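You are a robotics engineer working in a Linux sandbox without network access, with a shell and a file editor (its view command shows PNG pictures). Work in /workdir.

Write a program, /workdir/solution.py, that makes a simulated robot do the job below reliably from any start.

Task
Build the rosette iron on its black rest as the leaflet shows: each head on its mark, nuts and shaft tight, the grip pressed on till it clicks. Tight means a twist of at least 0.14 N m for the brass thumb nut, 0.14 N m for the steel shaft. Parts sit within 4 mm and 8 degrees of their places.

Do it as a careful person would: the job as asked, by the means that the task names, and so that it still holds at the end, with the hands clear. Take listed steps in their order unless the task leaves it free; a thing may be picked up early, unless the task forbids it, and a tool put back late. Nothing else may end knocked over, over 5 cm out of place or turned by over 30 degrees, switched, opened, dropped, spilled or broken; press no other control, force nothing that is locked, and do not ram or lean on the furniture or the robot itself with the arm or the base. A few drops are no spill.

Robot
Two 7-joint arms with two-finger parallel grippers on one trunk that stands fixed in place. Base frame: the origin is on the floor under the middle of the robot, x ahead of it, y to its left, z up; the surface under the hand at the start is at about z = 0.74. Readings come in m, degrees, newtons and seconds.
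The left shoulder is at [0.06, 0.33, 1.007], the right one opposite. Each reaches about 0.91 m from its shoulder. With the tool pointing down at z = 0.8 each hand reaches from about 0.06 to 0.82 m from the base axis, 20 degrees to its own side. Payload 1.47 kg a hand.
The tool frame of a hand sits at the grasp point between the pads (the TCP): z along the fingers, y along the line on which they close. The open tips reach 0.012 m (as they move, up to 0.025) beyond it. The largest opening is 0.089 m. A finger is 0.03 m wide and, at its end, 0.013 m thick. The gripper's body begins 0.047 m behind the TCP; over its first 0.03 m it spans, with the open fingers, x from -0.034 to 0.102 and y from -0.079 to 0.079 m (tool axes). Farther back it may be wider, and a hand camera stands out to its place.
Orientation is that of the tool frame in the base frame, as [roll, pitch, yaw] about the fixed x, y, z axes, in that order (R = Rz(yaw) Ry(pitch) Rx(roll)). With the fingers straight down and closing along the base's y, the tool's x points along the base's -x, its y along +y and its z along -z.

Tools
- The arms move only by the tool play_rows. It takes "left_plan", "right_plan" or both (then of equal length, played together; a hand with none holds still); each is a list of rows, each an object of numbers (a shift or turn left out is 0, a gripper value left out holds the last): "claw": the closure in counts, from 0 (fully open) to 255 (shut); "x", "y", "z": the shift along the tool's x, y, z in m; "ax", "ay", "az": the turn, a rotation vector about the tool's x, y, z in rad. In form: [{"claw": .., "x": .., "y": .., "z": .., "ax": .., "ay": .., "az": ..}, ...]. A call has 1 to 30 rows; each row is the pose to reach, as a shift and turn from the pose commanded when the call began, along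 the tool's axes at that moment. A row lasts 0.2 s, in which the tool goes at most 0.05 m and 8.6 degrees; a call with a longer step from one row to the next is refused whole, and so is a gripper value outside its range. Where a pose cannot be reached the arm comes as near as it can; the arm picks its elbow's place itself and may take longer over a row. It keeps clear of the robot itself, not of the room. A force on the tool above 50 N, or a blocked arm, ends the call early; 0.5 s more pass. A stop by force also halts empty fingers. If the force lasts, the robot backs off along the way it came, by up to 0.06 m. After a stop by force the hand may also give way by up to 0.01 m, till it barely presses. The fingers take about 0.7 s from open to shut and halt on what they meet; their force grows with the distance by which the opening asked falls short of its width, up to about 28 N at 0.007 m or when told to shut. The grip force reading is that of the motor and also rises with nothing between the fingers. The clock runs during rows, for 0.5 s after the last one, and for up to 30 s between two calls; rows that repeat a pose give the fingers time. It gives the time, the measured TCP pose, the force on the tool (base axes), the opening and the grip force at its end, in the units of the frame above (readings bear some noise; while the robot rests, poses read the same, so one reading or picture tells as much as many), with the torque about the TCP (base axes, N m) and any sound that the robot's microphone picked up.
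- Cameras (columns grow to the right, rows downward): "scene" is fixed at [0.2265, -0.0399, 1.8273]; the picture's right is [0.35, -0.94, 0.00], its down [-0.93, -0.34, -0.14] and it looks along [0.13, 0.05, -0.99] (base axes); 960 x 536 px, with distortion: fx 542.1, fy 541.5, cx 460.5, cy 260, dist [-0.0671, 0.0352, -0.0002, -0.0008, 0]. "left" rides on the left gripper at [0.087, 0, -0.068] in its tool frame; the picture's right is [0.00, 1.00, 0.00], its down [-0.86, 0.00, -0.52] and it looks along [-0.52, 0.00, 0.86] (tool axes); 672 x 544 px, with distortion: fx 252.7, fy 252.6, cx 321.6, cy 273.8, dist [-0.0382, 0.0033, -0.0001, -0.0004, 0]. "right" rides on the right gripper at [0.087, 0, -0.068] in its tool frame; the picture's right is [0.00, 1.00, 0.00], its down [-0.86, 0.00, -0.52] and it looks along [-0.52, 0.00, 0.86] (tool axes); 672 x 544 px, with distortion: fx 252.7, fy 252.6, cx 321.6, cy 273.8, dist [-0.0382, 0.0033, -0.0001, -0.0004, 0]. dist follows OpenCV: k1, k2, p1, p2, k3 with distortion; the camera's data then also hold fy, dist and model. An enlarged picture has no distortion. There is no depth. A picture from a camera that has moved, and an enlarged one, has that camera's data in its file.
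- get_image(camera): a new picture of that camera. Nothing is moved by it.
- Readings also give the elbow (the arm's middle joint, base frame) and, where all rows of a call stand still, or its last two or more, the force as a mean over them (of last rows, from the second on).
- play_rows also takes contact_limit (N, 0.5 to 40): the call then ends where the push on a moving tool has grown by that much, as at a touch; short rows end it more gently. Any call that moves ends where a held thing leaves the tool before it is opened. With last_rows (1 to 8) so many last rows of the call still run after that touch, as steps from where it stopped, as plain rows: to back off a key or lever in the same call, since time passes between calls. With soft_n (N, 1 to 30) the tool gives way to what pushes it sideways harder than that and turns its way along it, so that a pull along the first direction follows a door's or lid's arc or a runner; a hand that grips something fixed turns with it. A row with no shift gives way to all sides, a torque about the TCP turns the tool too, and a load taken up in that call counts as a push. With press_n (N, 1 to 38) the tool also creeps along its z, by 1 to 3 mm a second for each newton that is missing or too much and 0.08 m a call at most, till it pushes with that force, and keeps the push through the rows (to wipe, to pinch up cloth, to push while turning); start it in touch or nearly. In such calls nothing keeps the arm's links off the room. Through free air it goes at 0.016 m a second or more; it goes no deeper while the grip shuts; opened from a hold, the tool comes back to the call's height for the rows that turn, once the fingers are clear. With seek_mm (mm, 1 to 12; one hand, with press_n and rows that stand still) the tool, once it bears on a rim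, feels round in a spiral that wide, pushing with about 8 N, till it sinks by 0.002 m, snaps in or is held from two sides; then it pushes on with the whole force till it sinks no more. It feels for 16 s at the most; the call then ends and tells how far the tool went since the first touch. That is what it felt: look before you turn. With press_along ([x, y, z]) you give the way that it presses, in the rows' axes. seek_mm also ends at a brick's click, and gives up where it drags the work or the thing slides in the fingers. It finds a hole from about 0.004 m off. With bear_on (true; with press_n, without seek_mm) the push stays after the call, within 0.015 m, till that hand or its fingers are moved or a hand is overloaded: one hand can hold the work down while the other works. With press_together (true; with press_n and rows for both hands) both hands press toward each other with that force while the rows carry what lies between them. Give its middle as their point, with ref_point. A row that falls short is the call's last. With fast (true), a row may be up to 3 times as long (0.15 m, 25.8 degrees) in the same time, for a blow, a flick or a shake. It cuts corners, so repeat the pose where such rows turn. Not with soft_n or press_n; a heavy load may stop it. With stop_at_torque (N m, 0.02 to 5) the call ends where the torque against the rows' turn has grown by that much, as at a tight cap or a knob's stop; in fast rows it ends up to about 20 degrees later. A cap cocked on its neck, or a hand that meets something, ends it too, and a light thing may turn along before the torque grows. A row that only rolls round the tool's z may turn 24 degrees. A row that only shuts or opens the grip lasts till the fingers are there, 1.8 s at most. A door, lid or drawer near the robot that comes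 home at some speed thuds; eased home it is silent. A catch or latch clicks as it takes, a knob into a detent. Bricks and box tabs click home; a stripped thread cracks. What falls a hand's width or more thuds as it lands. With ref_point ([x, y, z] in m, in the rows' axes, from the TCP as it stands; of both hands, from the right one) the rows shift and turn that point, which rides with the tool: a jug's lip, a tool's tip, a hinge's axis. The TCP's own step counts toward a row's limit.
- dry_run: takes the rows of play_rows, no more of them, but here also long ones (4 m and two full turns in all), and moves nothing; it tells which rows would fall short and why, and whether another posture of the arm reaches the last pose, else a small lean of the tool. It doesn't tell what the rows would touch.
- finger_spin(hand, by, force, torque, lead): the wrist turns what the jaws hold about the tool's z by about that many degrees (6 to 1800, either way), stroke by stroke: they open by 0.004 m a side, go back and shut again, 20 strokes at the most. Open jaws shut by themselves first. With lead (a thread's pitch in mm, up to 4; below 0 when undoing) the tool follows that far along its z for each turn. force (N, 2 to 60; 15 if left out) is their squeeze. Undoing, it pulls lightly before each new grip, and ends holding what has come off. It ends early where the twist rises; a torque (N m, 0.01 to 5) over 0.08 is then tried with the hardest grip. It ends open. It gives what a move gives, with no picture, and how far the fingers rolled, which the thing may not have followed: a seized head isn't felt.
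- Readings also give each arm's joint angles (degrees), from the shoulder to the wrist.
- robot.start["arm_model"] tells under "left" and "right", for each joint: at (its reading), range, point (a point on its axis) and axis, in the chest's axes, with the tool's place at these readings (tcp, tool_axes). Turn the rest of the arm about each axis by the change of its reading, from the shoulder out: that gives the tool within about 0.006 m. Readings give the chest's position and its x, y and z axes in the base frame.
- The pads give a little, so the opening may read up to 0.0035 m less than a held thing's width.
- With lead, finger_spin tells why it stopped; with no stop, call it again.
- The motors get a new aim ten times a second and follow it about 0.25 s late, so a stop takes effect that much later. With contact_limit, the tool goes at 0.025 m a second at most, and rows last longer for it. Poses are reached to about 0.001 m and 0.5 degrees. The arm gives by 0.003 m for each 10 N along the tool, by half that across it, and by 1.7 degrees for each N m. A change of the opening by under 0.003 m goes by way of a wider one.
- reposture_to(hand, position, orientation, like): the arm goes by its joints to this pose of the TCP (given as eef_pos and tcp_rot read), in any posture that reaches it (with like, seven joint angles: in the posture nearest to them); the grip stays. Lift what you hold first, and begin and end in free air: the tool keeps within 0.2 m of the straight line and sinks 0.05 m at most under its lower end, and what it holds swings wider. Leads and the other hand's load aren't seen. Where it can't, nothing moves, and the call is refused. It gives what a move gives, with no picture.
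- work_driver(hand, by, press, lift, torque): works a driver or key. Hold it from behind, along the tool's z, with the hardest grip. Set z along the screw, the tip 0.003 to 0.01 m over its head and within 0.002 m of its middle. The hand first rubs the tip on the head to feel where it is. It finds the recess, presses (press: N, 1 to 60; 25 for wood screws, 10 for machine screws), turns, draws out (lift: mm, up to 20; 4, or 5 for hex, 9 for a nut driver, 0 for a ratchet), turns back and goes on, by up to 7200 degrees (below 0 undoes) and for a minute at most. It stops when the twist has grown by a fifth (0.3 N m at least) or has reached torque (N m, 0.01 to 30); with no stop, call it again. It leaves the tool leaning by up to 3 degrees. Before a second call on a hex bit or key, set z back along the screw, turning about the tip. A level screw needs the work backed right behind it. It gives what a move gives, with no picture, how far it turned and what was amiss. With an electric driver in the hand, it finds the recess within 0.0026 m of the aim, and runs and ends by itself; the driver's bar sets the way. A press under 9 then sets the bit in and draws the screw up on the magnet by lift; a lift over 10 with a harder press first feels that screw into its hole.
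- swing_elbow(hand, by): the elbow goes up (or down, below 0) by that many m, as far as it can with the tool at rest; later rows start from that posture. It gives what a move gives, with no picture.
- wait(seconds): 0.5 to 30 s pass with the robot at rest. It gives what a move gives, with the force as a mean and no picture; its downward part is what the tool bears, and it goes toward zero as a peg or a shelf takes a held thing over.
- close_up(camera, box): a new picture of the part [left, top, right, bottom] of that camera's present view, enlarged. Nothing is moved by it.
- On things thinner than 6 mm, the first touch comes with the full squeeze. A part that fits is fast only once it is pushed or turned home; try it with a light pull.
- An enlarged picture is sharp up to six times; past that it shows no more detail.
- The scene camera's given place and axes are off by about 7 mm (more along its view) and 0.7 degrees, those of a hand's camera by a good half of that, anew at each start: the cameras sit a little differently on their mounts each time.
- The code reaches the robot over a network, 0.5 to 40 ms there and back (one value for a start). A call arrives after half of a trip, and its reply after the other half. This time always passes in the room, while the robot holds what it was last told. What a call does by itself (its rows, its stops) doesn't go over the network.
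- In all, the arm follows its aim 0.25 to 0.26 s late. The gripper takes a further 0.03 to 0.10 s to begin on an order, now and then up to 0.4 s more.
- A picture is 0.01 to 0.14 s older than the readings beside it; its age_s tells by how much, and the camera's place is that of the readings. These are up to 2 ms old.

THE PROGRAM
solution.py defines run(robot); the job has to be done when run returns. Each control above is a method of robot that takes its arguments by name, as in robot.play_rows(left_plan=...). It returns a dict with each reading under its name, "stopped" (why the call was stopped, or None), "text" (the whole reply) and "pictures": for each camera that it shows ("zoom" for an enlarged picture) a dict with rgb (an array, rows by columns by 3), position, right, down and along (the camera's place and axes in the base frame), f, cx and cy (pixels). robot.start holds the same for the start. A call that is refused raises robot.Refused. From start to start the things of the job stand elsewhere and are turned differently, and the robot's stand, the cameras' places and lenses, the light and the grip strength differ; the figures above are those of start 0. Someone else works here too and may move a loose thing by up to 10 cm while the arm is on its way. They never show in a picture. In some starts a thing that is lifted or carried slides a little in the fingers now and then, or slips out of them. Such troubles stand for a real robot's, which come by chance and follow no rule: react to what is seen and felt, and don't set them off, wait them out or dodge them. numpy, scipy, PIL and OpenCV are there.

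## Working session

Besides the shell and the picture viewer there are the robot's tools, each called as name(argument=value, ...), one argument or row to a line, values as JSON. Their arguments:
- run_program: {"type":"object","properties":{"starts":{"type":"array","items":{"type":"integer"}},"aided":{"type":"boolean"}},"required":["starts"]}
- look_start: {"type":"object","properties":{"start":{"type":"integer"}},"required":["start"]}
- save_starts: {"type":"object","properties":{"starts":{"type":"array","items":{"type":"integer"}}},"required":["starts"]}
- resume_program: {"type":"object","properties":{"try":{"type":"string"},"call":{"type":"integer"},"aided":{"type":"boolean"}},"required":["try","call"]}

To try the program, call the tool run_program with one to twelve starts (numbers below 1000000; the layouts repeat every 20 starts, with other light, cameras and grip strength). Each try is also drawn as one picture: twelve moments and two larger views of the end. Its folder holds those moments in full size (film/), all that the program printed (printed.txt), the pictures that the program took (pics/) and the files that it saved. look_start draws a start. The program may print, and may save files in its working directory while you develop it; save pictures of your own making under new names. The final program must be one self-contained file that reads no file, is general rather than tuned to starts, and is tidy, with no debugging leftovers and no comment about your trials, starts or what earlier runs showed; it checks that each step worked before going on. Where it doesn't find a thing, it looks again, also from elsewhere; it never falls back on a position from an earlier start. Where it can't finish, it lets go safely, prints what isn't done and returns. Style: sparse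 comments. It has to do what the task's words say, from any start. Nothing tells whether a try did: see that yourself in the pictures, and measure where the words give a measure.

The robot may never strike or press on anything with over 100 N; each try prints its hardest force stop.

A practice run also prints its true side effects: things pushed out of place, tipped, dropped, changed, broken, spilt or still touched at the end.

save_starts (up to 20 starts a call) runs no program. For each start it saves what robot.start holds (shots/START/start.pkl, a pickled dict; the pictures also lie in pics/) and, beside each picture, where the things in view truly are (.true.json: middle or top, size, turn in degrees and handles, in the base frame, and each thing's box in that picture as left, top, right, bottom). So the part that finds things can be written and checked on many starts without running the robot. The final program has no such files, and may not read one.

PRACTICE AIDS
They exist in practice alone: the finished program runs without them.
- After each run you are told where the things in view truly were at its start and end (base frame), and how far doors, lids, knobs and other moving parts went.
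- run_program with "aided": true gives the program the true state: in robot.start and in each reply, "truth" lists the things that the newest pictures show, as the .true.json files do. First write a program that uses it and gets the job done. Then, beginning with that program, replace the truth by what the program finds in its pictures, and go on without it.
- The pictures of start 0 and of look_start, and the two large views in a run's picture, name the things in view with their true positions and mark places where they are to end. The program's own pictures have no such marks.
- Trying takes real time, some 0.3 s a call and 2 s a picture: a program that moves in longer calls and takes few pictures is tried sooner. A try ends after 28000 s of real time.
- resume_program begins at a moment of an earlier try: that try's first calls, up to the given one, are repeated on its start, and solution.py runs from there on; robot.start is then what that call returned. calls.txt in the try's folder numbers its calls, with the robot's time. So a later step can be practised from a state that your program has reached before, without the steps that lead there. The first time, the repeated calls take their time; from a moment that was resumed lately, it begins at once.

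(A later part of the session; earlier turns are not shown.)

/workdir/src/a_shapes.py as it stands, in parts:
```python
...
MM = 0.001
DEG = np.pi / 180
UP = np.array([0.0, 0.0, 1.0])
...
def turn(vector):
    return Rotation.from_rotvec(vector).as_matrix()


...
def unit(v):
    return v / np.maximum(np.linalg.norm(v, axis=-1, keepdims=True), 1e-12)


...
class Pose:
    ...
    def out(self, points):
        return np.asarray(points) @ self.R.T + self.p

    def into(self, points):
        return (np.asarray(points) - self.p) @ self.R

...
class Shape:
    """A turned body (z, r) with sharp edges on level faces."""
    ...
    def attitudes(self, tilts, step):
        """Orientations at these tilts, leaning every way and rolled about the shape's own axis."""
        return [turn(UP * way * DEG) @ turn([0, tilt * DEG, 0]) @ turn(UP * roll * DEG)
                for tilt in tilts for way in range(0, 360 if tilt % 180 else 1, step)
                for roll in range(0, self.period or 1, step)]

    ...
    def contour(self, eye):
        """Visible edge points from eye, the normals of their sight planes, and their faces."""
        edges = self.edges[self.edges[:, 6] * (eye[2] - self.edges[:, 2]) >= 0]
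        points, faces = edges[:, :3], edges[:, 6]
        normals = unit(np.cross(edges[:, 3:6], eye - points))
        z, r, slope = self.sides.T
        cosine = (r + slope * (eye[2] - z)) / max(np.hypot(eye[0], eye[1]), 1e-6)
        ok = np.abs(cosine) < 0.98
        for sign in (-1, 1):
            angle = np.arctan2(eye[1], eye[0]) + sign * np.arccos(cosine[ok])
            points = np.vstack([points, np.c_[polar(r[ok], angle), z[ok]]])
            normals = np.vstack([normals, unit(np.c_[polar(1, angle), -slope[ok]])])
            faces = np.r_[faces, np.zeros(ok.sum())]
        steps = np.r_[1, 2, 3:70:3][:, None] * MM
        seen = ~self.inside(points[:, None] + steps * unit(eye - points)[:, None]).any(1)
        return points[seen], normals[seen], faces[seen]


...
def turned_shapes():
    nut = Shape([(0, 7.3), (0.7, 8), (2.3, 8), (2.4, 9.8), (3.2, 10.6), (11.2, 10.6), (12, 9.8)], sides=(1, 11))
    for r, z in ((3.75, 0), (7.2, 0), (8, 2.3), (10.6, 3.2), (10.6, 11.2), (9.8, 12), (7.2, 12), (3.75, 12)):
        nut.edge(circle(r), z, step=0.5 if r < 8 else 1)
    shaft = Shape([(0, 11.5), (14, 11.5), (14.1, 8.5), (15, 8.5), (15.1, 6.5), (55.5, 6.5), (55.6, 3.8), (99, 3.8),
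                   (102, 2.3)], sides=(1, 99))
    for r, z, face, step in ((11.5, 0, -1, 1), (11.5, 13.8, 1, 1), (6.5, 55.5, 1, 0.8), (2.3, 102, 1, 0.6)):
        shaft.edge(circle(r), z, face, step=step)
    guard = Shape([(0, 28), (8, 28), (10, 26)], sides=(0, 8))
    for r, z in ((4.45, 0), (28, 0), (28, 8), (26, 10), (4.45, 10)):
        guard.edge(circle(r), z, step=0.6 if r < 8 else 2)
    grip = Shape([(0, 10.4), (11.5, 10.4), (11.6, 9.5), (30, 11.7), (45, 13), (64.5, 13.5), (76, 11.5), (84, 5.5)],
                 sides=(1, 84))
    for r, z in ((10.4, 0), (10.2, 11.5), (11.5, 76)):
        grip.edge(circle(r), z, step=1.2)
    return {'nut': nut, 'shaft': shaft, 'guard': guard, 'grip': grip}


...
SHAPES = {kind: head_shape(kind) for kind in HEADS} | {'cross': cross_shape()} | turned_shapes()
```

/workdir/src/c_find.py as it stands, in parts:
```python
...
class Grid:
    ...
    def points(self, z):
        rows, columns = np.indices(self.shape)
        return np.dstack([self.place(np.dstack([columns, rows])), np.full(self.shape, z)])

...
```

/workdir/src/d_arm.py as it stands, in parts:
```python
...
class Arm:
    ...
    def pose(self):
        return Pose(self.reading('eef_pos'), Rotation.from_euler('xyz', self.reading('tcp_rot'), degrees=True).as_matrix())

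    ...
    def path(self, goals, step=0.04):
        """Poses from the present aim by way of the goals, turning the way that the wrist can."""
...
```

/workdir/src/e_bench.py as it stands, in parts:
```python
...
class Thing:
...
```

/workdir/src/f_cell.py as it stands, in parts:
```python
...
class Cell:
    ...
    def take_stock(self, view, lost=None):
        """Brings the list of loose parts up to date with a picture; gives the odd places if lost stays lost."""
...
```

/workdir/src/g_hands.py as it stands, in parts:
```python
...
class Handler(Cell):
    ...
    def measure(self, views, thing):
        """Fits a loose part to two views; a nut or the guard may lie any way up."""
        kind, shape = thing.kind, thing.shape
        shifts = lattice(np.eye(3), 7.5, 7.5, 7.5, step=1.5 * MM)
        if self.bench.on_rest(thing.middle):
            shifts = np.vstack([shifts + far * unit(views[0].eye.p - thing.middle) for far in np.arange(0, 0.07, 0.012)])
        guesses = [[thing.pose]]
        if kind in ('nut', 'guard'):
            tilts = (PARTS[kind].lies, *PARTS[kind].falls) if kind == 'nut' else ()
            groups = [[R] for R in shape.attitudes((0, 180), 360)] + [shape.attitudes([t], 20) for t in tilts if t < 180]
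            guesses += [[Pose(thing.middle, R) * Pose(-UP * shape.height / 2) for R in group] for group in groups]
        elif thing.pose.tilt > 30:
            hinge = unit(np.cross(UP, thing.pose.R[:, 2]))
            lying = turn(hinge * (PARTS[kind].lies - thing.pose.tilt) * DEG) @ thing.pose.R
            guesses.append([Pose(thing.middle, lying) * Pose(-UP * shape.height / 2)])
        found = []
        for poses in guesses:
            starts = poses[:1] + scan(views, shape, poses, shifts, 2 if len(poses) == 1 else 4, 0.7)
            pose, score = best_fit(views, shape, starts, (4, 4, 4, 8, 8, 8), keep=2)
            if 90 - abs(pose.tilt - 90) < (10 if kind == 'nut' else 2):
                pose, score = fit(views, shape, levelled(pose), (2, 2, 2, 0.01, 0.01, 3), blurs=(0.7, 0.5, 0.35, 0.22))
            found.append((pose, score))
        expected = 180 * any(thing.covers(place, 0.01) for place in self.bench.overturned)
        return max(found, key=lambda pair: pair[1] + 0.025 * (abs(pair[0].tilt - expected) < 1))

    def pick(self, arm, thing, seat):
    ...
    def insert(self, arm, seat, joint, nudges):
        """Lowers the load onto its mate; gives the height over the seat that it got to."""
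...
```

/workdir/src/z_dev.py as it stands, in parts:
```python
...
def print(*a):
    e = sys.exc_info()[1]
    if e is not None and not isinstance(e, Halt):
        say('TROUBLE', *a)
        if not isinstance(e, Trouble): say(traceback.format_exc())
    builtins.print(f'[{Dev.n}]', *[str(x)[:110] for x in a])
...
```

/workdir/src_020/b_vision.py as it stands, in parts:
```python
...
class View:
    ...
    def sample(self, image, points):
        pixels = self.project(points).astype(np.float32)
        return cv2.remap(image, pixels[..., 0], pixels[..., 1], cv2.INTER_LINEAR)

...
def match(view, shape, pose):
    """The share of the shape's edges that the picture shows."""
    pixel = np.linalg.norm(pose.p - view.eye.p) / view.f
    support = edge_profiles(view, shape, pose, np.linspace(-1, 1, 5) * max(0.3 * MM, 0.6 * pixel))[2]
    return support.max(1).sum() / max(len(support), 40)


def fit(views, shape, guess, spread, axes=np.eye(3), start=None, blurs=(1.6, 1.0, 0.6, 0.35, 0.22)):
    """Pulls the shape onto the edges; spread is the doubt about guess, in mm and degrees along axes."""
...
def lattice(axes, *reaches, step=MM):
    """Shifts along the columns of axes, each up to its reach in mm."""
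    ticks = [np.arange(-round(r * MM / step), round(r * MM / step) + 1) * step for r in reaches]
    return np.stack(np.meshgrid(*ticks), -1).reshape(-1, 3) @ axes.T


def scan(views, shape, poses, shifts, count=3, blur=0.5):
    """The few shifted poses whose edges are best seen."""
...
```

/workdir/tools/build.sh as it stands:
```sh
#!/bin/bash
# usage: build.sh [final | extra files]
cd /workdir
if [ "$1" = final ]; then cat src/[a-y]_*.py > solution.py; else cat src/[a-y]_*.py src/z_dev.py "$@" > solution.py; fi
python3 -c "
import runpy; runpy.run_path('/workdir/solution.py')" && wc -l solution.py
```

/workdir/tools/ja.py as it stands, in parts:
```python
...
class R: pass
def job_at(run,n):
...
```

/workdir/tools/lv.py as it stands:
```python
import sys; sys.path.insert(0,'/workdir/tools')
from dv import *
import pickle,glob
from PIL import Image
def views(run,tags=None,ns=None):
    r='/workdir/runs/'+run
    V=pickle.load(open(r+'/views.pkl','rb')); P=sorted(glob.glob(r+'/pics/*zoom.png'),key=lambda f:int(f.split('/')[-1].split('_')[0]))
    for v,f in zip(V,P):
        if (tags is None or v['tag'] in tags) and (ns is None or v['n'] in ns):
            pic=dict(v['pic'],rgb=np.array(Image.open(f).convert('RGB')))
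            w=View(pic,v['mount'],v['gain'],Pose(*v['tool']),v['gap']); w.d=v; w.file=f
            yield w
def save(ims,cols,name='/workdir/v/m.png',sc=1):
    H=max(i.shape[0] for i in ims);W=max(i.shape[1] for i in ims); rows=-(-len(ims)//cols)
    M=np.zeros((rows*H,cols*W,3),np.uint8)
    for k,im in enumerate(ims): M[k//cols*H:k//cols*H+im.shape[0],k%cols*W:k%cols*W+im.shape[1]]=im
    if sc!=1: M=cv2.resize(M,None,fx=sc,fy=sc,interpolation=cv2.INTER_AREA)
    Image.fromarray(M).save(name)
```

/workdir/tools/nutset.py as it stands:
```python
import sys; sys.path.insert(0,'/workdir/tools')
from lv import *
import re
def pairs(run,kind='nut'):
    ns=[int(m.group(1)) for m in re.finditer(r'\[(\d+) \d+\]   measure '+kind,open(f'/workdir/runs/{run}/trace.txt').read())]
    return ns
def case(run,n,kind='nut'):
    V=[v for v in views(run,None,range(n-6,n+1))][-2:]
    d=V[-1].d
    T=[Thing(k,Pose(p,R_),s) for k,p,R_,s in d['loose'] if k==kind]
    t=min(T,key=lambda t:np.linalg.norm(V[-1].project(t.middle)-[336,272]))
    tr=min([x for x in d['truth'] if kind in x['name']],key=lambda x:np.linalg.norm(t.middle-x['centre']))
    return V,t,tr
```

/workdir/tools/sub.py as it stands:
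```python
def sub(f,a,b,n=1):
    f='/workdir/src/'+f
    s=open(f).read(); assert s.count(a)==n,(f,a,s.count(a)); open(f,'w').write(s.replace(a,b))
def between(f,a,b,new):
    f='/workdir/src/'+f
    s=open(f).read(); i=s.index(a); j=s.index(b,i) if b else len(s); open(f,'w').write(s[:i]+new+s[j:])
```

View /workdir/v/m.png

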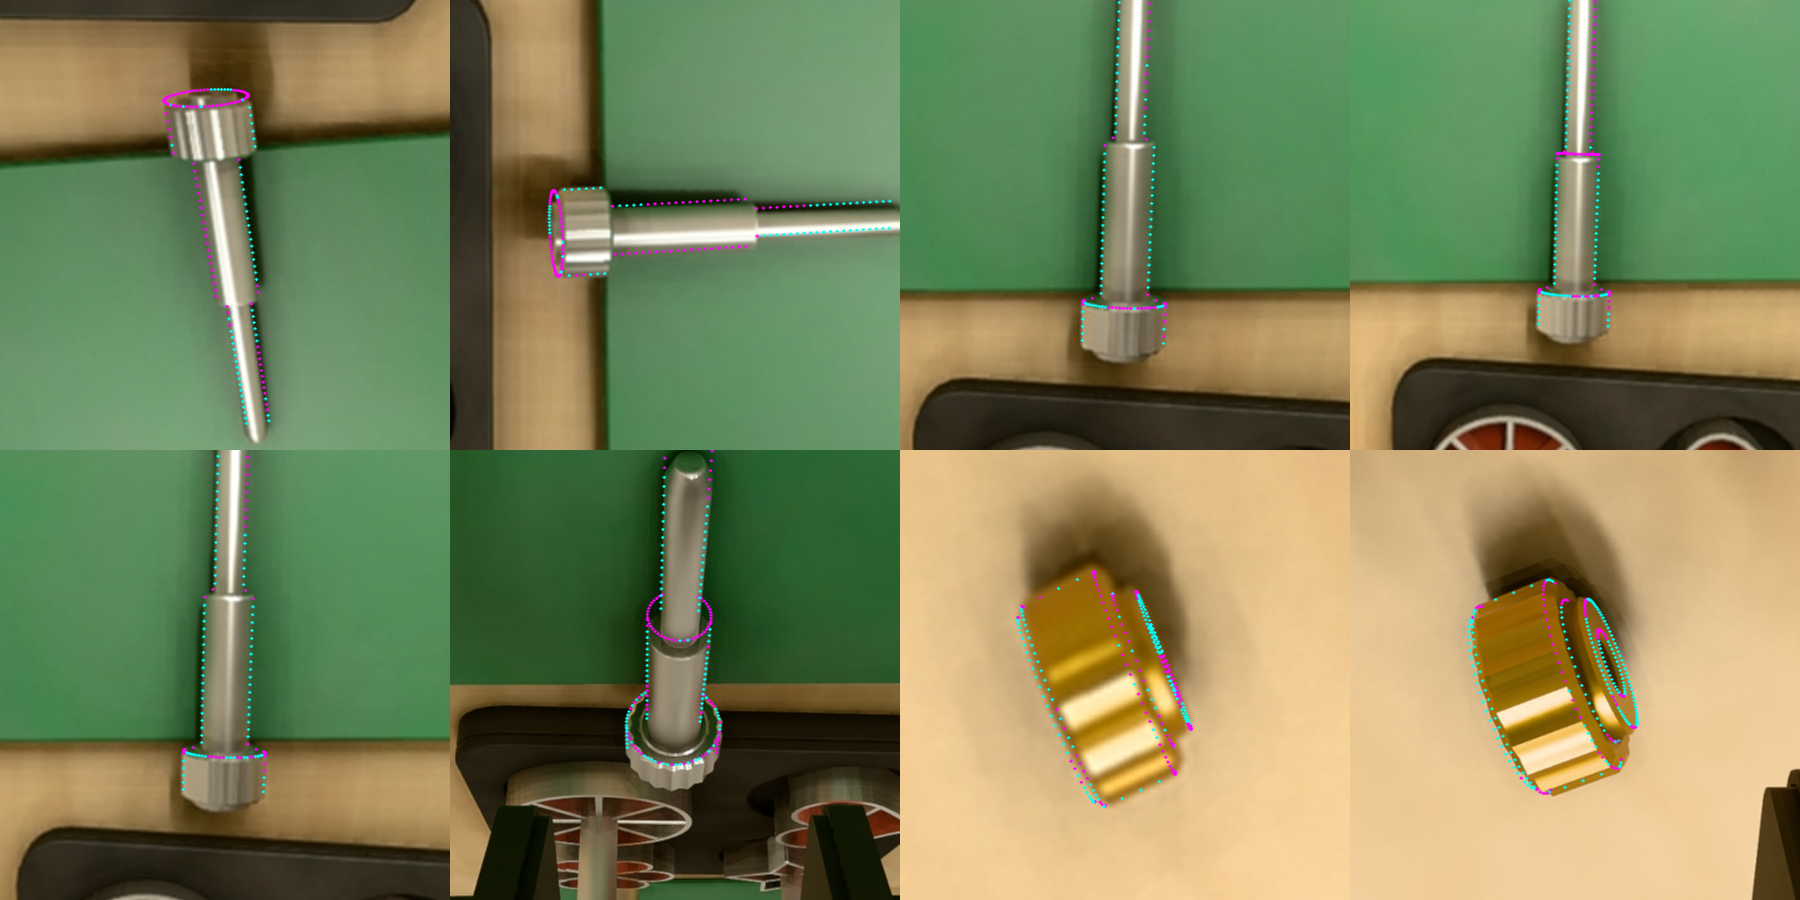

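```bash
cd /workdir && cat > /tmp/e.py <<'E'
import sys; sys.path.insert(0,'/workdir/tools')
from sub import *
sub('a_shapes.py',"""        edges = self.edges[self.edges[:, 6] * (eye[2] - self.edges[:, 2]) >= 0]
""","""        sideways = 0 if self.period else 0.7 * np.hypot(eye[0], eye[1])
        edges = self.edges[self.edges[:, 6] * (eye[2] - self.edges[:, 2]) >= -sideways]
""")
E
python3 /tmp/e.py
cat > /tmp/a.py <<'E'
import sys; sys.path.insert(0,'/workdir/tools')
from ja import *
from nutset import *
j=job_at('021_start66',197)
for kind,ns in (('shaft',[199,203,205,207,209,211]),):
  for v in views('021_start66',['look_over'],ns):
    j.bench.loose=[t for t in j.bench.loose if t.kind!=kind]
    t0=time.time(); odd=j.take_stock(v,kind); print(kind,v.d['n'],[(np.round(t.middle,3),round(t.pose.tilt),round(t.score,2)) for t in j.bench.loose if t.kind==kind],np.round(odd,3).tolist(),round(time.time()-t0))
V,t,tr=case('021_start66',269); shape=SHAPES['nut']
poses=[Pose(t.middle, R) * Pose(-UP * shape.height / 2) for R in shape.attitudes([90],20)]
for blur in (0.5,0.7,1.0):
  for s in scan(V,shape,poses,lattice(np.eye(3), 7.5, 7.5, 7.5, step=1.5 * MM),6,blur):
    p,sc=fit(V,shape,s,(4,4,4,8,8,8),blurs=(1.2,.7,.45))
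    print(blur,np.round(Thing('nut',s).middle*1e3,1),np.round(s.R[:,2],2),round(sc,2))
E
timeout 500 python3 /tmp/a.py
```

```text
shaft 199 [] [[0.646, -0.129], [0.418, -0.133], [0.636, -0.041]] 10
shaft 203 [] [[0.416, -0.135]] 4
shaft 205 [] [[0.417, -0.133]] 3
shaft 207 [(array([ 0.422, -0.16 ,  0.752]), 94, np.float64(1.12))] [] 3
shaft 209 [] [[0.424, -0.186], [0.636, -0.094], [0.636, -0.042]] 10
shaft 211 [] [[0.422, -0.184]] 4
0.5 [ 578.7 -421.   754.4] [1. 0. 0.] 0.2
0.5 [ 578.7 -421.   751.4] [1. 0. 0.] 0.22
0.5 [ 577.2 -424.   743.9] [1. 0. 0.] 0.17
0.5 [ 578.7 -421.   757.4] [1. 0. 0.] 0.23
0.5 [ 577.2 -424.   746.9] [1. 0. 0.] 0.22
0.5 [ 578.7 -424.   752.9] [1. 0. 0.] 0.21
0.7 [ 578.7 -421.   754.4] [1. 0. 0.] 0.2
0.7 [ 577.2 -424.   743.9] [1. 0. 0.] 0.17
0.7 [ 578.7 -422.5  751.4] [1. 0. 0.] 0.21
0.7 [ 577.2 -424.   748.4] [1. 0. 0.] 0.22
0.7 [ 578.7 -422.5  757.4] [1. 0. 0.] 0.2
0.7 [ 577.2 -427.   742.4] [-1.  0.  0.] 0.24
1.0 [ 577.2 -424.   743.9] [1. 0. 0.] 0.17
1.0 [ 578.7 -421.   754.4] [1. 0. 0.] 0.2
1.0 [ 577.2 -424.   748.4] [1. 0. 0.] 0.22
1.0 [ 577.2 -427.   742.4] [-1.  0.  0.] 0.24
1.0 [ 575.7 -427.   751.4] [-0.94  0.34  0.  ] 0.28
1.0 [ 577.2 -425.5  755.9] [-0.94  0.34  0.  ] 0.29
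```

```bash
cd /workdir && cat > /tmp/e.py <<'E'
import sys; sys.path.insert(0,'/workdir/tools')
from sub import *
sub('a_shapes.py',"""        return points[seen], normals[seen], faces[seen]
""","""        if not self.period and abs(unit(eye)[2]) < 0.35:
            cells = np.round(points[seen] @ np.c_[unit(np.cross(eye, UP)), UP] / MM) @ [1, 1000]
            seen = np.nonzero(seen)[0][np.unique(cells, return_index=True)[1]]
        return points[seen], normals[seen], faces[seen]
""")
E
python3 /tmp/e.py; timeout 500 python3 /tmp/a.py
cat > /tmp/b.py <<'E'
import sys; sys.path.insert(0,'/workdir/tools')
from nutset import *
shape=SHAPES['shaft']
VV=list(views('021_start66',None,[199,203,207,209,211,213]))
R=turn(UP*-90*DEG)@turn([0,95*DEG,0]); g=Pose([0.422,-0.16,0.756],R)*Pose(-UP*shape.height/2)
pose,s=fit(VV,shape,g,(2,2,2,3,3,3)); print(Thing('shaft',pose).middle,pose.tilt,s,[round(match(v,shape,pose),2) for v in VV])
ims=[]
for v in VV[:5]:
    eye=pose.into(v.eye.p); ax=unit(np.cross(eye,UP))
    z,x=np.meshgrid(np.arange(-6,108,0.1)*MM,np.arange(-15,15,0.1)*MM)
    im=np.uint8(np.clip(v.sample(v.picture['rgb'],pose.out(z[...,None]*UP+x[...,None]*ax)),0,255)).copy()
    for k in range(0,105,5): cv2.line(im,(60+10*k,0),(60+10*k,12 if k%10 else 25),(255,0,0),1)
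    for a in (1,-1):
        cv2.polylines(im,[np.int32(np.c_[shape.profile[:,0]*1e4+60,150+a*shape.profile[:,1]*1e4])],False,(255,0,255),1)
    ims.append(im)
save(ims,1)
E
timeout 100 python3 /tmp/b.py
```

```text
shaft 199 [(array([ 0.425, -0.161,  0.758]), 90, np.float64(1.45))] [] 11
shaft 203 [(array([ 0.427, -0.161,  0.763]), 89, np.float64(1.38))] [] 4
shaft 205 [(array([ 0.426, -0.161,  0.762]), 89, np.float64(1.51))] [] 3
shaft 207 [(array([ 0.422, -0.16 ,  0.753]), 95, np.float64(1.36))] [] 4
shaft 209 [] [[0.424, -0.186], [0.636, -0.094], [0.636, -0.042]] 8
shaft 211 [(array([ 0.422, -0.16 ,  0.753]), 94, np.float64(1.27))] [] 4
0.5 [ 574.2 -431.5  751.4] [-1.  0.  0.] 0.46
0.5 [ 575.7 -424.   751.4] [-0.94  0.34  0.  ] 0.3
0.5 [ 574.2 -427.   743.9] [-0.94  0.34  0.  ] 0.27
0.5 [ 574.2 -427.   746.9] [-0.94  0.34  0.  ] 0.28
0.5 [ 575.7 -425.5  755.9] [-0.94  0.34  0.  ] 0.33
0.5 [ 575.7 -424.   748.4] [-0.94  0.34  0.  ] 0.28
0.7 [ 575.7 -424.   751.4] [-0.94  0.34  0.  ] 0.3
0.7 [ 574.2 -431.5  749.9] [-1.  0.  0.] 0.46
0.7 [ 574.2 -427.   743.9] [-0.94  0.34  0.  ] 0.27
0.7 [ 575.7 -425.5  754.4] [-0.94  0.34  0.  ] 0.33
0.7 [ 574.2 -427.   748.4] [-0.94  0.34  0.  ] 0.28
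0.7 [ 575.7 -424.   746.9] [-0.94  0.34  0.  ] 0.28
1.0 [ 575.7 -425.5  751.4] [-0.94  0.34  0.  ] 0.28
1.0 [ 575.7 -425.5  755.9] [-0.94  0.34  0.  ] 0.33
1.0 [ 574.2 -427.   742.4] [-0.94  0.34  0.  ] 0.27
1.0 [ 574.2 -427.   746.9] [-0.94  0.34  0.  ] 0.28
1.0 [ 574.2 -431.5  749.9] [-1.  0.  0.] 0.46
1.0 [ 577.2 -421.   755.9] [-0.94  0.34  0.  ] 0.3
[ 0.422 -0.16   0.753] 98.64114910327224 0.3791769057177037 [np.float64(0.34), np.float64(0.34), np.float64(0.46), np.float64(0.44), np.float64(0.44), np.float64(0.31)]
```

View /workdir/v/m.png

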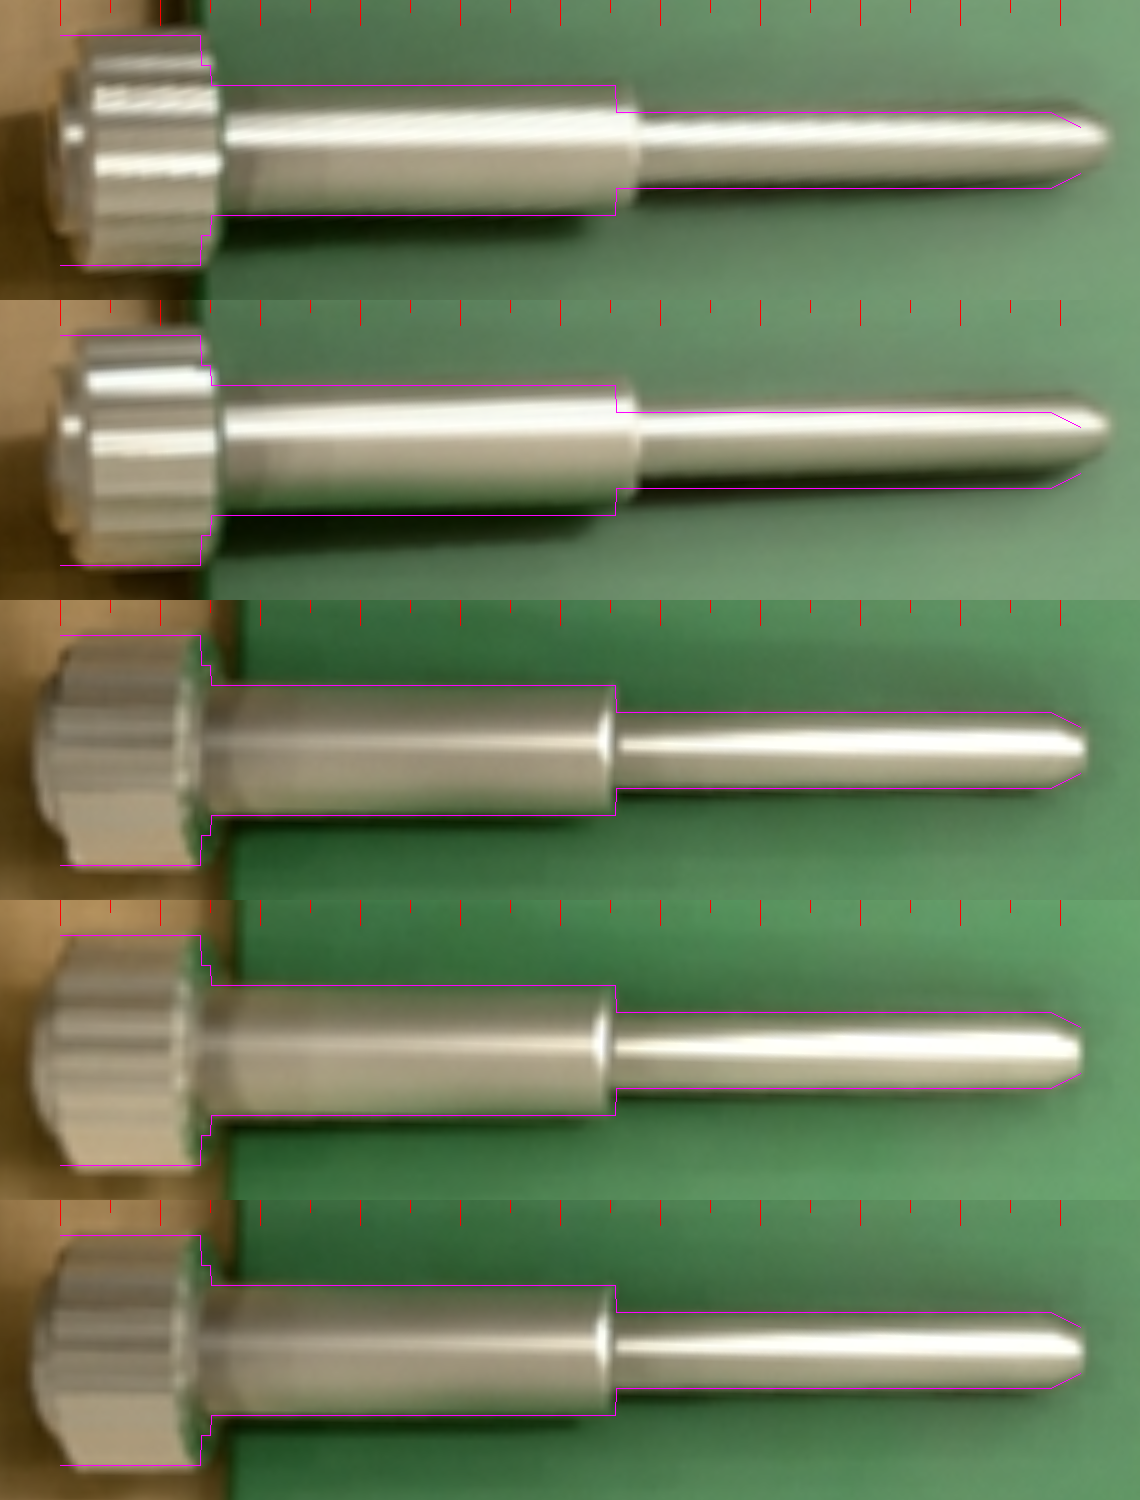

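```bash
cd /workdir && cat > /tmp/e.py <<'E'
import sys; sys.path.insert(0,'/workdir/tools')
from sub import *
sub('a_shapes.py',"""    shaft = Shape([(0, 11.5), (14, 11.5), (14.1, 8.5), (15, 8.5), (15.1, 6.5), (55.5, 6.5), (55.6, 3.8), (99, 3.8),
                   (102, 2.3)], sides=(1, 99))
    for r, z, face, step in ((11.5, 0, -1, 1), (11.5, 13.8, 1, 1), (6.5, 55.5, 1, 0.8), (2.3, 102, 1, 0.6)):
""","""    shaft = Shape([(0, 8.5), (1.9, 8.5), (2, 11.5), (14, 11.5), (14.1, 8.5), (15, 8.5), (15.1, 6.5), (55.5, 6.5),
                   (55.6, 3.8), (99, 3.8), (102, 2.3)], sides=(2.5, 99))
    for r, z, face, step in ((8.5, 0, -1, 1), (11.5, 2, -1, 1), (11.5, 13.8, 1, 1), (6.5, 55.5, 1, 0.8),
                             (2.3, 102, 1, 0.6)):
""")
E
python3 /tmp/e.py; timeout 200 python3 /tmp/a.py | head -6; timeout 200 python3 tools/t_meas.py 021_start66 nut 269 451 288 300 256;  timeout 200 python3 tools/t_meas.py 021_start66 shaft 213 175 189 230 244; head -30 tools/t_det3.py
```

```text
shaft 199 [(array([ 0.424, -0.161,  0.756]), 91, np.float64(1.41))] [] 13
shaft 203 [(array([ 0.425, -0.161,  0.759]), 92, np.float64(1.33))] [] 5
shaft 205 [(array([ 0.426, -0.161,  0.759]), 92, np.float64(1.45))] [] 5
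shaft 207 [(array([ 0.422, -0.16 ,  0.754]), 97, np.float64(1.29))] [] 4
shaft 209 [] [[0.424, -0.186], [0.636, -0.094], [0.636, -0.042]] 10
shaft 211 [(array([ 0.422, -0.16 ,  0.754]), 97, np.float64(1.22))] [] 4
269 ['look_over', 'examine'] guess [ 574.2 -425.5  749.9] 0 -> [ 573.6 -431.8  749.5] 90 0.49 truth [0.574, -0.432, 0.75] 90 5.2s
451 ['look_over', 'examine'] guess [ 625.6 -467.7  750.1] 0 -> [ 622.6 -471.5  747.8] 92 0.31 truth [0.623, -0.472, 0.75] 90 5.0s
288 ['look_over', 'examine'] guess [ 659.7 -428.5  749.8] 0 -> [ 658.9 -428.1  743.7] 0 0.4 truth [0.659, -0.428, 0.746] 180 4.5s
300 ['look_over', 'examine'] guess [ 660.  -428.7  749.8] 0 -> [ 659.3 -428.5  744.6] 0 0.41 truth [0.659, -0.429, 0.746] 180 5.6s
256 ['look_over', 'examine'] guess [ 526.5 -426.3  749.7] 0 -> [ 526.  -425.9  745.6] 0 0.4 truth [0.527, -0.426, 0.746] 0 5.4s
213 ['look_over', 'examine'] guess [ 422.9 -163.6  765.9] 107 -> [ 421.6 -159.9  755.2] 94 0.43 truth [0.422, -0.16, 0.756] 95 0.5s
175 ['look_over', 'examine'] guess [ 519.7 -219.1  797.9] 0 -> [ 519.9 -219.1  799.1] 0 0.56 truth [0.52, -0.219, 0.799] 0 0.3s
189 ['look_over', 'examine'] guess [ 492.1 -176.9  792.4] 1 -> [ 492.4 -176.   798.8] 0 0.53 truth [0.493, -0.176, 0.799] 0 0.3s
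230 ['look_over', 'examine'] guess [ 406.8 -221.7  798.8] 0 -> [ 406.6 -221.8  799.3] 0 0.4 truth [0.407, -0.222, 0.799] 0 0.3s
244 ['look_over', 'examine'] guess [ 404.1 -164.1  801.4] 1 -> [ 403.6 -164.   798.9] 0 0.4 truth [0.404, -0.164, 0.799] 0 0.4s
import sys; sys.path.insert(0,'/workdir/tools')
from lv import *
O=sum((pickle.load(open(f'/tmp/det{p}.pkl','rb')) for p in (0,1)),[]); ims=[]
for k in PARTS:
    h=sorted(o[2] for o in O if o[:2]==(k,'hit'))
    if h: print(k,'hits',len(h),'low',h[:4],'median',h[len(h)//2],'| miss',sum(o[:2]==(k,'miss') for o in O),'| false',sorted(o[2] for o in O if o[:2]==(k,'false'))[::-1][:10],sum(o[:2]==(k,'false') for o in O))
for o in O:
    if o[1]!='hit':
        u=np.clip(o[5],0,[671,543]).astype(int); im=np.pad(np.array(Image.open(o[6]).convert('RGB')),((70,70),(70,70),(0,0)))[u[1]:u[1]+140,u[0]:u[0]+140].copy()
        cv2.putText(im,f'{o[0]} {o[1]} {o[2]}',(2,12),0,0.42,(255,0,255),1); cv2.putText(im,f'{o[3][1:3]}_{o[3][9:]} {o[4]}',(2,134),0,0.42,(255,0,255),1); ims.append((o[0],o[1],im))
ims.sort(key=lambda x:x[:2]); print(len(ims))
if ims: save([i[2] for i in ims[::max(1,-(-len(ims)//80))]],10)
```

```bash
cd /workdir && cat > /tmp/e.py <<'E'
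import sys; sys.path.insert(0,'/workdir/tools')
from sub import *
sub('g_hands.py',"""        return max(found, key=lambda pair: pair[1] + 0.025 * (abs(pair[0].tilt - expected) < 1))
""","""        bias = 0.04 if kind == 'nut' else 0.015
        return max(found, key=lambda pair: pair[1] + bias * (abs(pair[0].tilt - expected) < 1))
""")
E
python3 /tmp/e.py; tools/build.sh; grep -c "def let_fall" solution.py; cat src/d_arm.py
```

```text
2064 solution.py
0


# ---------------------------------------------------------------- the arms

GIVE = 0.3 * MM  # along the tool, for each newton

# a point on a screw in the base frame and in the tool's, the screw's axis in the tool's, the opening between strokes,
# and the wrist's range
Stance = namedtuple('Stance', 'centre pivot axis opening low high')


def split_turn(R):
    """A tool's orientation as its yaw and its lean away from straight down (a level rotation vector)."""
    axis = np.cross(-UP, R[:, 2])
    lean = unit(axis) * np.arctan2(np.linalg.norm(axis), -R[2, 2])
    return Pose([0, 0, 0], turn(-lean) @ R).yaw, lean


def join_turn(yaw, lean):
    return turn(lean) @ pointing_down(UP, yaw).R


def as_row(step):
    return dict(zip(('x', 'y', 'z', 'ax', 'ay', 'az'), step.tolist()))


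def claw_for(gap):
    return int(np.clip(round((1 - gap / 0.0888) * 255), 0, 255))


class Arm:
    def __init__(self, robot, hand):
        self.robot, self.hand, self.side = robot, hand, 1 if hand == 'left' else -1
        self.reply = robot.start
        self.model = robot.start['arm_model'][hand]
        self.chest = Pose(robot.start['chest position'], np.array(robot.start['chest axes']).T)
        self.shoulder = self.chest.out(self.model['point'][0])
        self.lens = robot.start['pictures'][hand]
        self.camera = self.pose.inverse() * camera_pose(self.lens)
        self.mount, self.gain = np.zeros(6), wood_balance(self.lens['rgb'])
        self.aim, self.samples = self.pose, 1
        self.wall, self.jaws = np.inf, np.zeros(3)
        self.load = self.rest = self.home = None
        self.trail, self.clicked = [], False

    def reading(self, name):
        return self.reply[f'{self.hand}_{name}']

    @property
    def pose(self):
        return Pose(self.reading('eef_pos'), Rotation.from_euler('xyz', self.reading('tcp_rot'), degrees=True).as_matrix())

    @property
    def gap(self):
        return self.reading('finger_gap')

    def bearing(self, p):
        return np.arctan2(p[1] - self.shoulder[1], p[0] - self.shoulder[0]) / DEG

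    def twist(self, pose):
        """How far the wrist is wound from its middle at this pose."""
        return wrap(split_turn(pose.R)[0] - self.bearing(pose.p))

    def forward(self, angles):
        """The tool's pose, and each joint's axis and place."""
        pose, axes, points = self.chest, [], []
        turns = turn(unit(np.array(self.model['axis'])) * (np.subtract(angles, self.model['at']) * DEG)[:, None])
        for axis, point, R in zip(self.model['axis'], self.model['point'], turns):
            axes.append(pose.R @ axis)
            points.append(pose.out(point))
            pose = pose * Pose(point - R @ point, R)
        return pose * Pose(self.model['tcp'], np.array(self.model['tool_axes']).T), np.array(axes), np.array(points)

    def solve(self, angles, goal, free=1):
        """The nearest joint angles that reach goal, or None."""
        for _ in range(25):
            pose, axes, points = self.forward(angles)
            error = np.r_[goal.p - pose.p, turn_of(goal.R @ pose.R.T)]
            if np.linalg.norm(error) < 2 * MM:
                return angles
            slopes = np.c_[np.cross(axes, pose.p - points), axes].T * free
            step = slopes.T @ np.linalg.solve(slopes @ slopes.T + 1e-4 * np.eye(6), error) / DEG
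            angles = angles + step / max(1, np.abs(step).max() / 20)
        return None

    def strain(self, angles, margin):
        """Above 0 where a joint is near its end, the elbow or wrist nearly straight, or the elbow near the wall."""
        if angles is None:
            return np.inf
        low, high = np.array(self.model['range'], float).T
        low[3:6], high[4] = (22, -115, 6), 115
        _, axes, points = self.forward(angles)
        elbow = points[3, 1] + 0.125 * abs(axes[3, 1])
        return max((low - angles).max(), (angles - high).max(), (elbow - self.wall + 0.02) / (3 * MM)) + margin

    def posture(self, goal):
        """Easy joint angles that reach goal, or None."""
        for swing in (0, 25, -25, 50, -50):
            angles = np.array([-self.side * self.bearing(goal.p), 15, swing, 100, 0, 65, self.side * self.twist(goal)])
            angles = self.solve(angles, goal, [1, 1, 0, 1, 1, 1, 1])
            if self.strain(angles, 5) < 0:
                return angles
        return None

    def follows(self, poses):
        """Whether the arm gets along these poses from its present posture."""
        angles = np.array(self.reading('joint angles'))
        allowed = max(self.strain(angles, 2) + 0.5, 0)
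        for pose in poses:
            angles = self.solve(angles, pose)
            if self.strain(angles, 2) > allowed:
                return False
        return self.strain(angles, 3) < 0 and abs(angles[2]) < 75

    def spare_reach(self, tool):
        """How much farther the arm could stretch at this pose."""
        along = tool.R[:, 2]
        outward = unit(np.cross(np.cross(tool.p - self.shoulder, UP), along))
        return 0.642 - np.linalg.norm(tool.p - 0.247 * along - 0.076 * outward - self.shoulder)

    def call(self, name, **arguments):
        self.reply = getattr(self.robot, name)(**arguments)
        stopped = self.reply['stopped']
        self.clicked |= 'snap' in self.reply['text']
        if self.load and (self.gap < 3 * MM or 'left the tool' in (stopped or '')):
            self.take_aim_from_readings()
            raise Trouble(f'the {self.load.kind} slipped')
        return stopped

    def play(self, rows, **options):
        return self.call('play_rows', **{f'{self.hand}_plan': rows}, **options)

    def take_aim_from_readings(self):
        self.aim, self.samples = self.pose, 1

    def refine_aim(self):
        self.samples = min(self.samples + 1, 6)
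        off = self.aim.inverse() * self.pose
        self.aim = self.aim * Pose(off.p / self.samples, turn(turn_of(off.R) / self.samples))

    def row(self, pose):
        step = self.aim.inverse() * pose
        return as_row(np.r_[step.p, turn_of(step.R)])

    def path(self, goals, step=0.04):
        """Poses from the present aim by way of the goals, turning the way that the wrist can."""
        poses = []
        for a, b in zip([self.aim, *goals], goals):
            (_, lean_a), (_, lean_b) = split_turn(a.R), split_turn(b.R)
            yaw_a, yaw_b = (self.bearing(pose.p) + self.twist(pose) for pose in (a, b))

            def at(s):
                return Pose(a.p + s * (b.p - a.p), join_turn(yaw_a + s * (yaw_b - yaw_a), lean_a + s * (lean_b - lean_a)))

            swing = max(np.linalg.norm(turn_of(at(s + 0.01).R @ at(s).R.T)) for s in np.linspace(0, 1, 5)) * 100 / DEG
            count = int(np.ceil(max(np.linalg.norm(b.p - a.p) / step, swing / 8.2, 1e-6)))
            poses += [at(s) for s in np.arange(1, count + 1) / count]
        return poses

    @property
    def lag(self):
        return np.linalg.norm(self.pose.p - self.aim.p)

    def move(self, *goals, step=0.04, gap=None, settle=2):
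        """Through free air, by way of the goals."""
        poses = self.path(goals, step) + [goals[-1]] * settle
        for part in np.array_split(poses, -(-len(poses) // 21)):
            rows = [self.row(pose) for pose in part]
            if gap is not None:
                rows[0]['claw'] = claw_for(gap)
            stopped = self.play(rows)
            self.aim = part[-1]
            if stopped or self.lag > 0.025:
                self.take_aim_from_readings()
                raise Trouble(f'the {self.hand} arm did not get through: {stopped or "it fell short"}')
        if self.lag > (2 if settle else 6) * MM:
            self.play([self.row(self.aim)] * 3)
        if settle and self.lag > 2.5 * MM:
            self.take_aim_from_readings()
            self.move(goals[-1], goals[-1], goals[-1], step=step, settle=0)
        if self.lag > 6 * MM:
            self.take_aim_from_readings()
            raise Trouble(f'the {self.hand} arm fell short')
        if settle:
            self.refine_aim()

    def reposture(self, goal):
        angles = self.posture(goal)
        if angles is None:
            raise Trouble(f'the {self.hand} arm cannot reach {goal.p.round(2)}')
        stopped = self.call('reposture_to', hand=self.hand, position=goal.p.tolist(), like=angles.tolist(),
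                            orientation=Rotation.from_matrix(goal.R).as_euler('xyz', degrees=True).tolist())
        self.aim, self.samples = goal, 6
        if stopped:
            self.take_aim_from_readings()
            raise Trouble(f'the {self.hand} arm was stopped: {stopped}')

    def touch(self, goal, limit, step):
        """Straight toward goal till something is felt; tells whether it was."""
        start, poses = self.aim, self.path([goal], step)
        for part in np.array_split(poses, -(-len(poses) // 30)):
            stopped = self.play([self.row(pose) for pose in part], contact_limit=limit)
            self.aim = part[-1]
            if stopped:
                way = unit(goal.p - start.p)
                self.aim = Pose(start.p + way * ((self.pose.p - start.p) @ way), self.aim.R)
                if self.lag > 2 * MM:
                    self.take_aim_from_readings()
                return True
        return False

    def roll(self, stance, gap, degrees, step, push=0.0, sink=0.0, **options):
        """Centres, sets the fingers, bears down by push and turns clockwise, sinking on the way."""
        count = int(np.ceil(abs(degrees) / step))
        shift = self.aim.into(stance.centre) - stance.pivot
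        steps = [np.r_[shift, 0, 0, 0]] * 2
        steps += [np.r_[shift + stance.axis * (push + sink * share), stance.axis * degrees * DEG * share]
                  for share in np.arange(push == 0, count + 1) / count]
        rows = [as_row(step) for step in steps]
        rows[1]['claw'] = claw_for(gap)
        stopped = self.play(rows, ref_point=stance.pivot.tolist(), **options)
        self.aim = self.aim * Pose(stance.pivot + steps[-1][:3], turn(steps[-1][3:])) * Pose(-stance.pivot)
        if stopped:
            self.take_aim_from_readings()
        return stopped

    def drive(self, stance, degrees, step, push=0.0, pitch=0.0, limit=None):
        """One stroke on a screwed part, from open to open; tells whether the twist reached limit."""
        twist = self.twist(self.aim)
        start = np.clip(twist, stance.low + max(degrees, 0), stance.high + min(degrees, 0))
        if abs(start - twist) > 1 and self.roll(stance, stance.opening, twist - start, 24 if stance.axis[2] == 1 else 8):
            raise Trouble('the open hand was stopped at the screw')
        self.refine_aim()
        options = {'stop_at_torque': limit} if limit else {}
        stopped = self.roll(stance, 0, degrees, step, GIVE * push, pitch * degrees / 360, **options)
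        relief = stance.axis * (0 if stopped else -GIVE * push)
        self.play([as_row(relief), as_row(relief) | {'claw': claw_for(stance.opening)}])
        self.aim = self.aim * Pose(relief)
        if stopped and 'torque' not in stopped:
            raise Trouble(f'the turning hand was stopped: {stopped}')
        return bool(stopped)

    def grip(self, gap=0.0):
        self.play([{'claw': claw_for(gap)}])

    def look(self, points):
        """An enlarged picture that takes in these points."""
        local = (self.pose * self.camera).into(points)
        ray = local[:, :2] / np.maximum(local[:, 2:], 0.02)
        square = np.minimum((ray ** 2).sum(1, keepdims=True), 3)
        ray = ray * (1 + self.lens['dist'][0] * square + self.lens['dist'][1] * square ** 2)
        size = np.array(self.lens['rgb'].shape[1::-1])
        pixels = np.clip(ray * self.lens['f'] + [self.lens['cx'], self.lens['cy']], 0, size)
        half = size / 2 * np.clip(((np.ptp(pixels, axis=0) + 16) / size).max(), 1 / 6, 1)
        middle = np.clip((pixels.min(0) + pixels.max(0)) / 2, half, size - half)
        box = np.round(np.r_[middle - half, middle + half]).astype(int).tolist()
        picture = self.robot.close_up(camera=self.hand, box=box)['pictures']['zoom']
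        return View(picture, self.mount, self.gain, camera_pose(picture) * self.camera.inverse(), self.gap)
```

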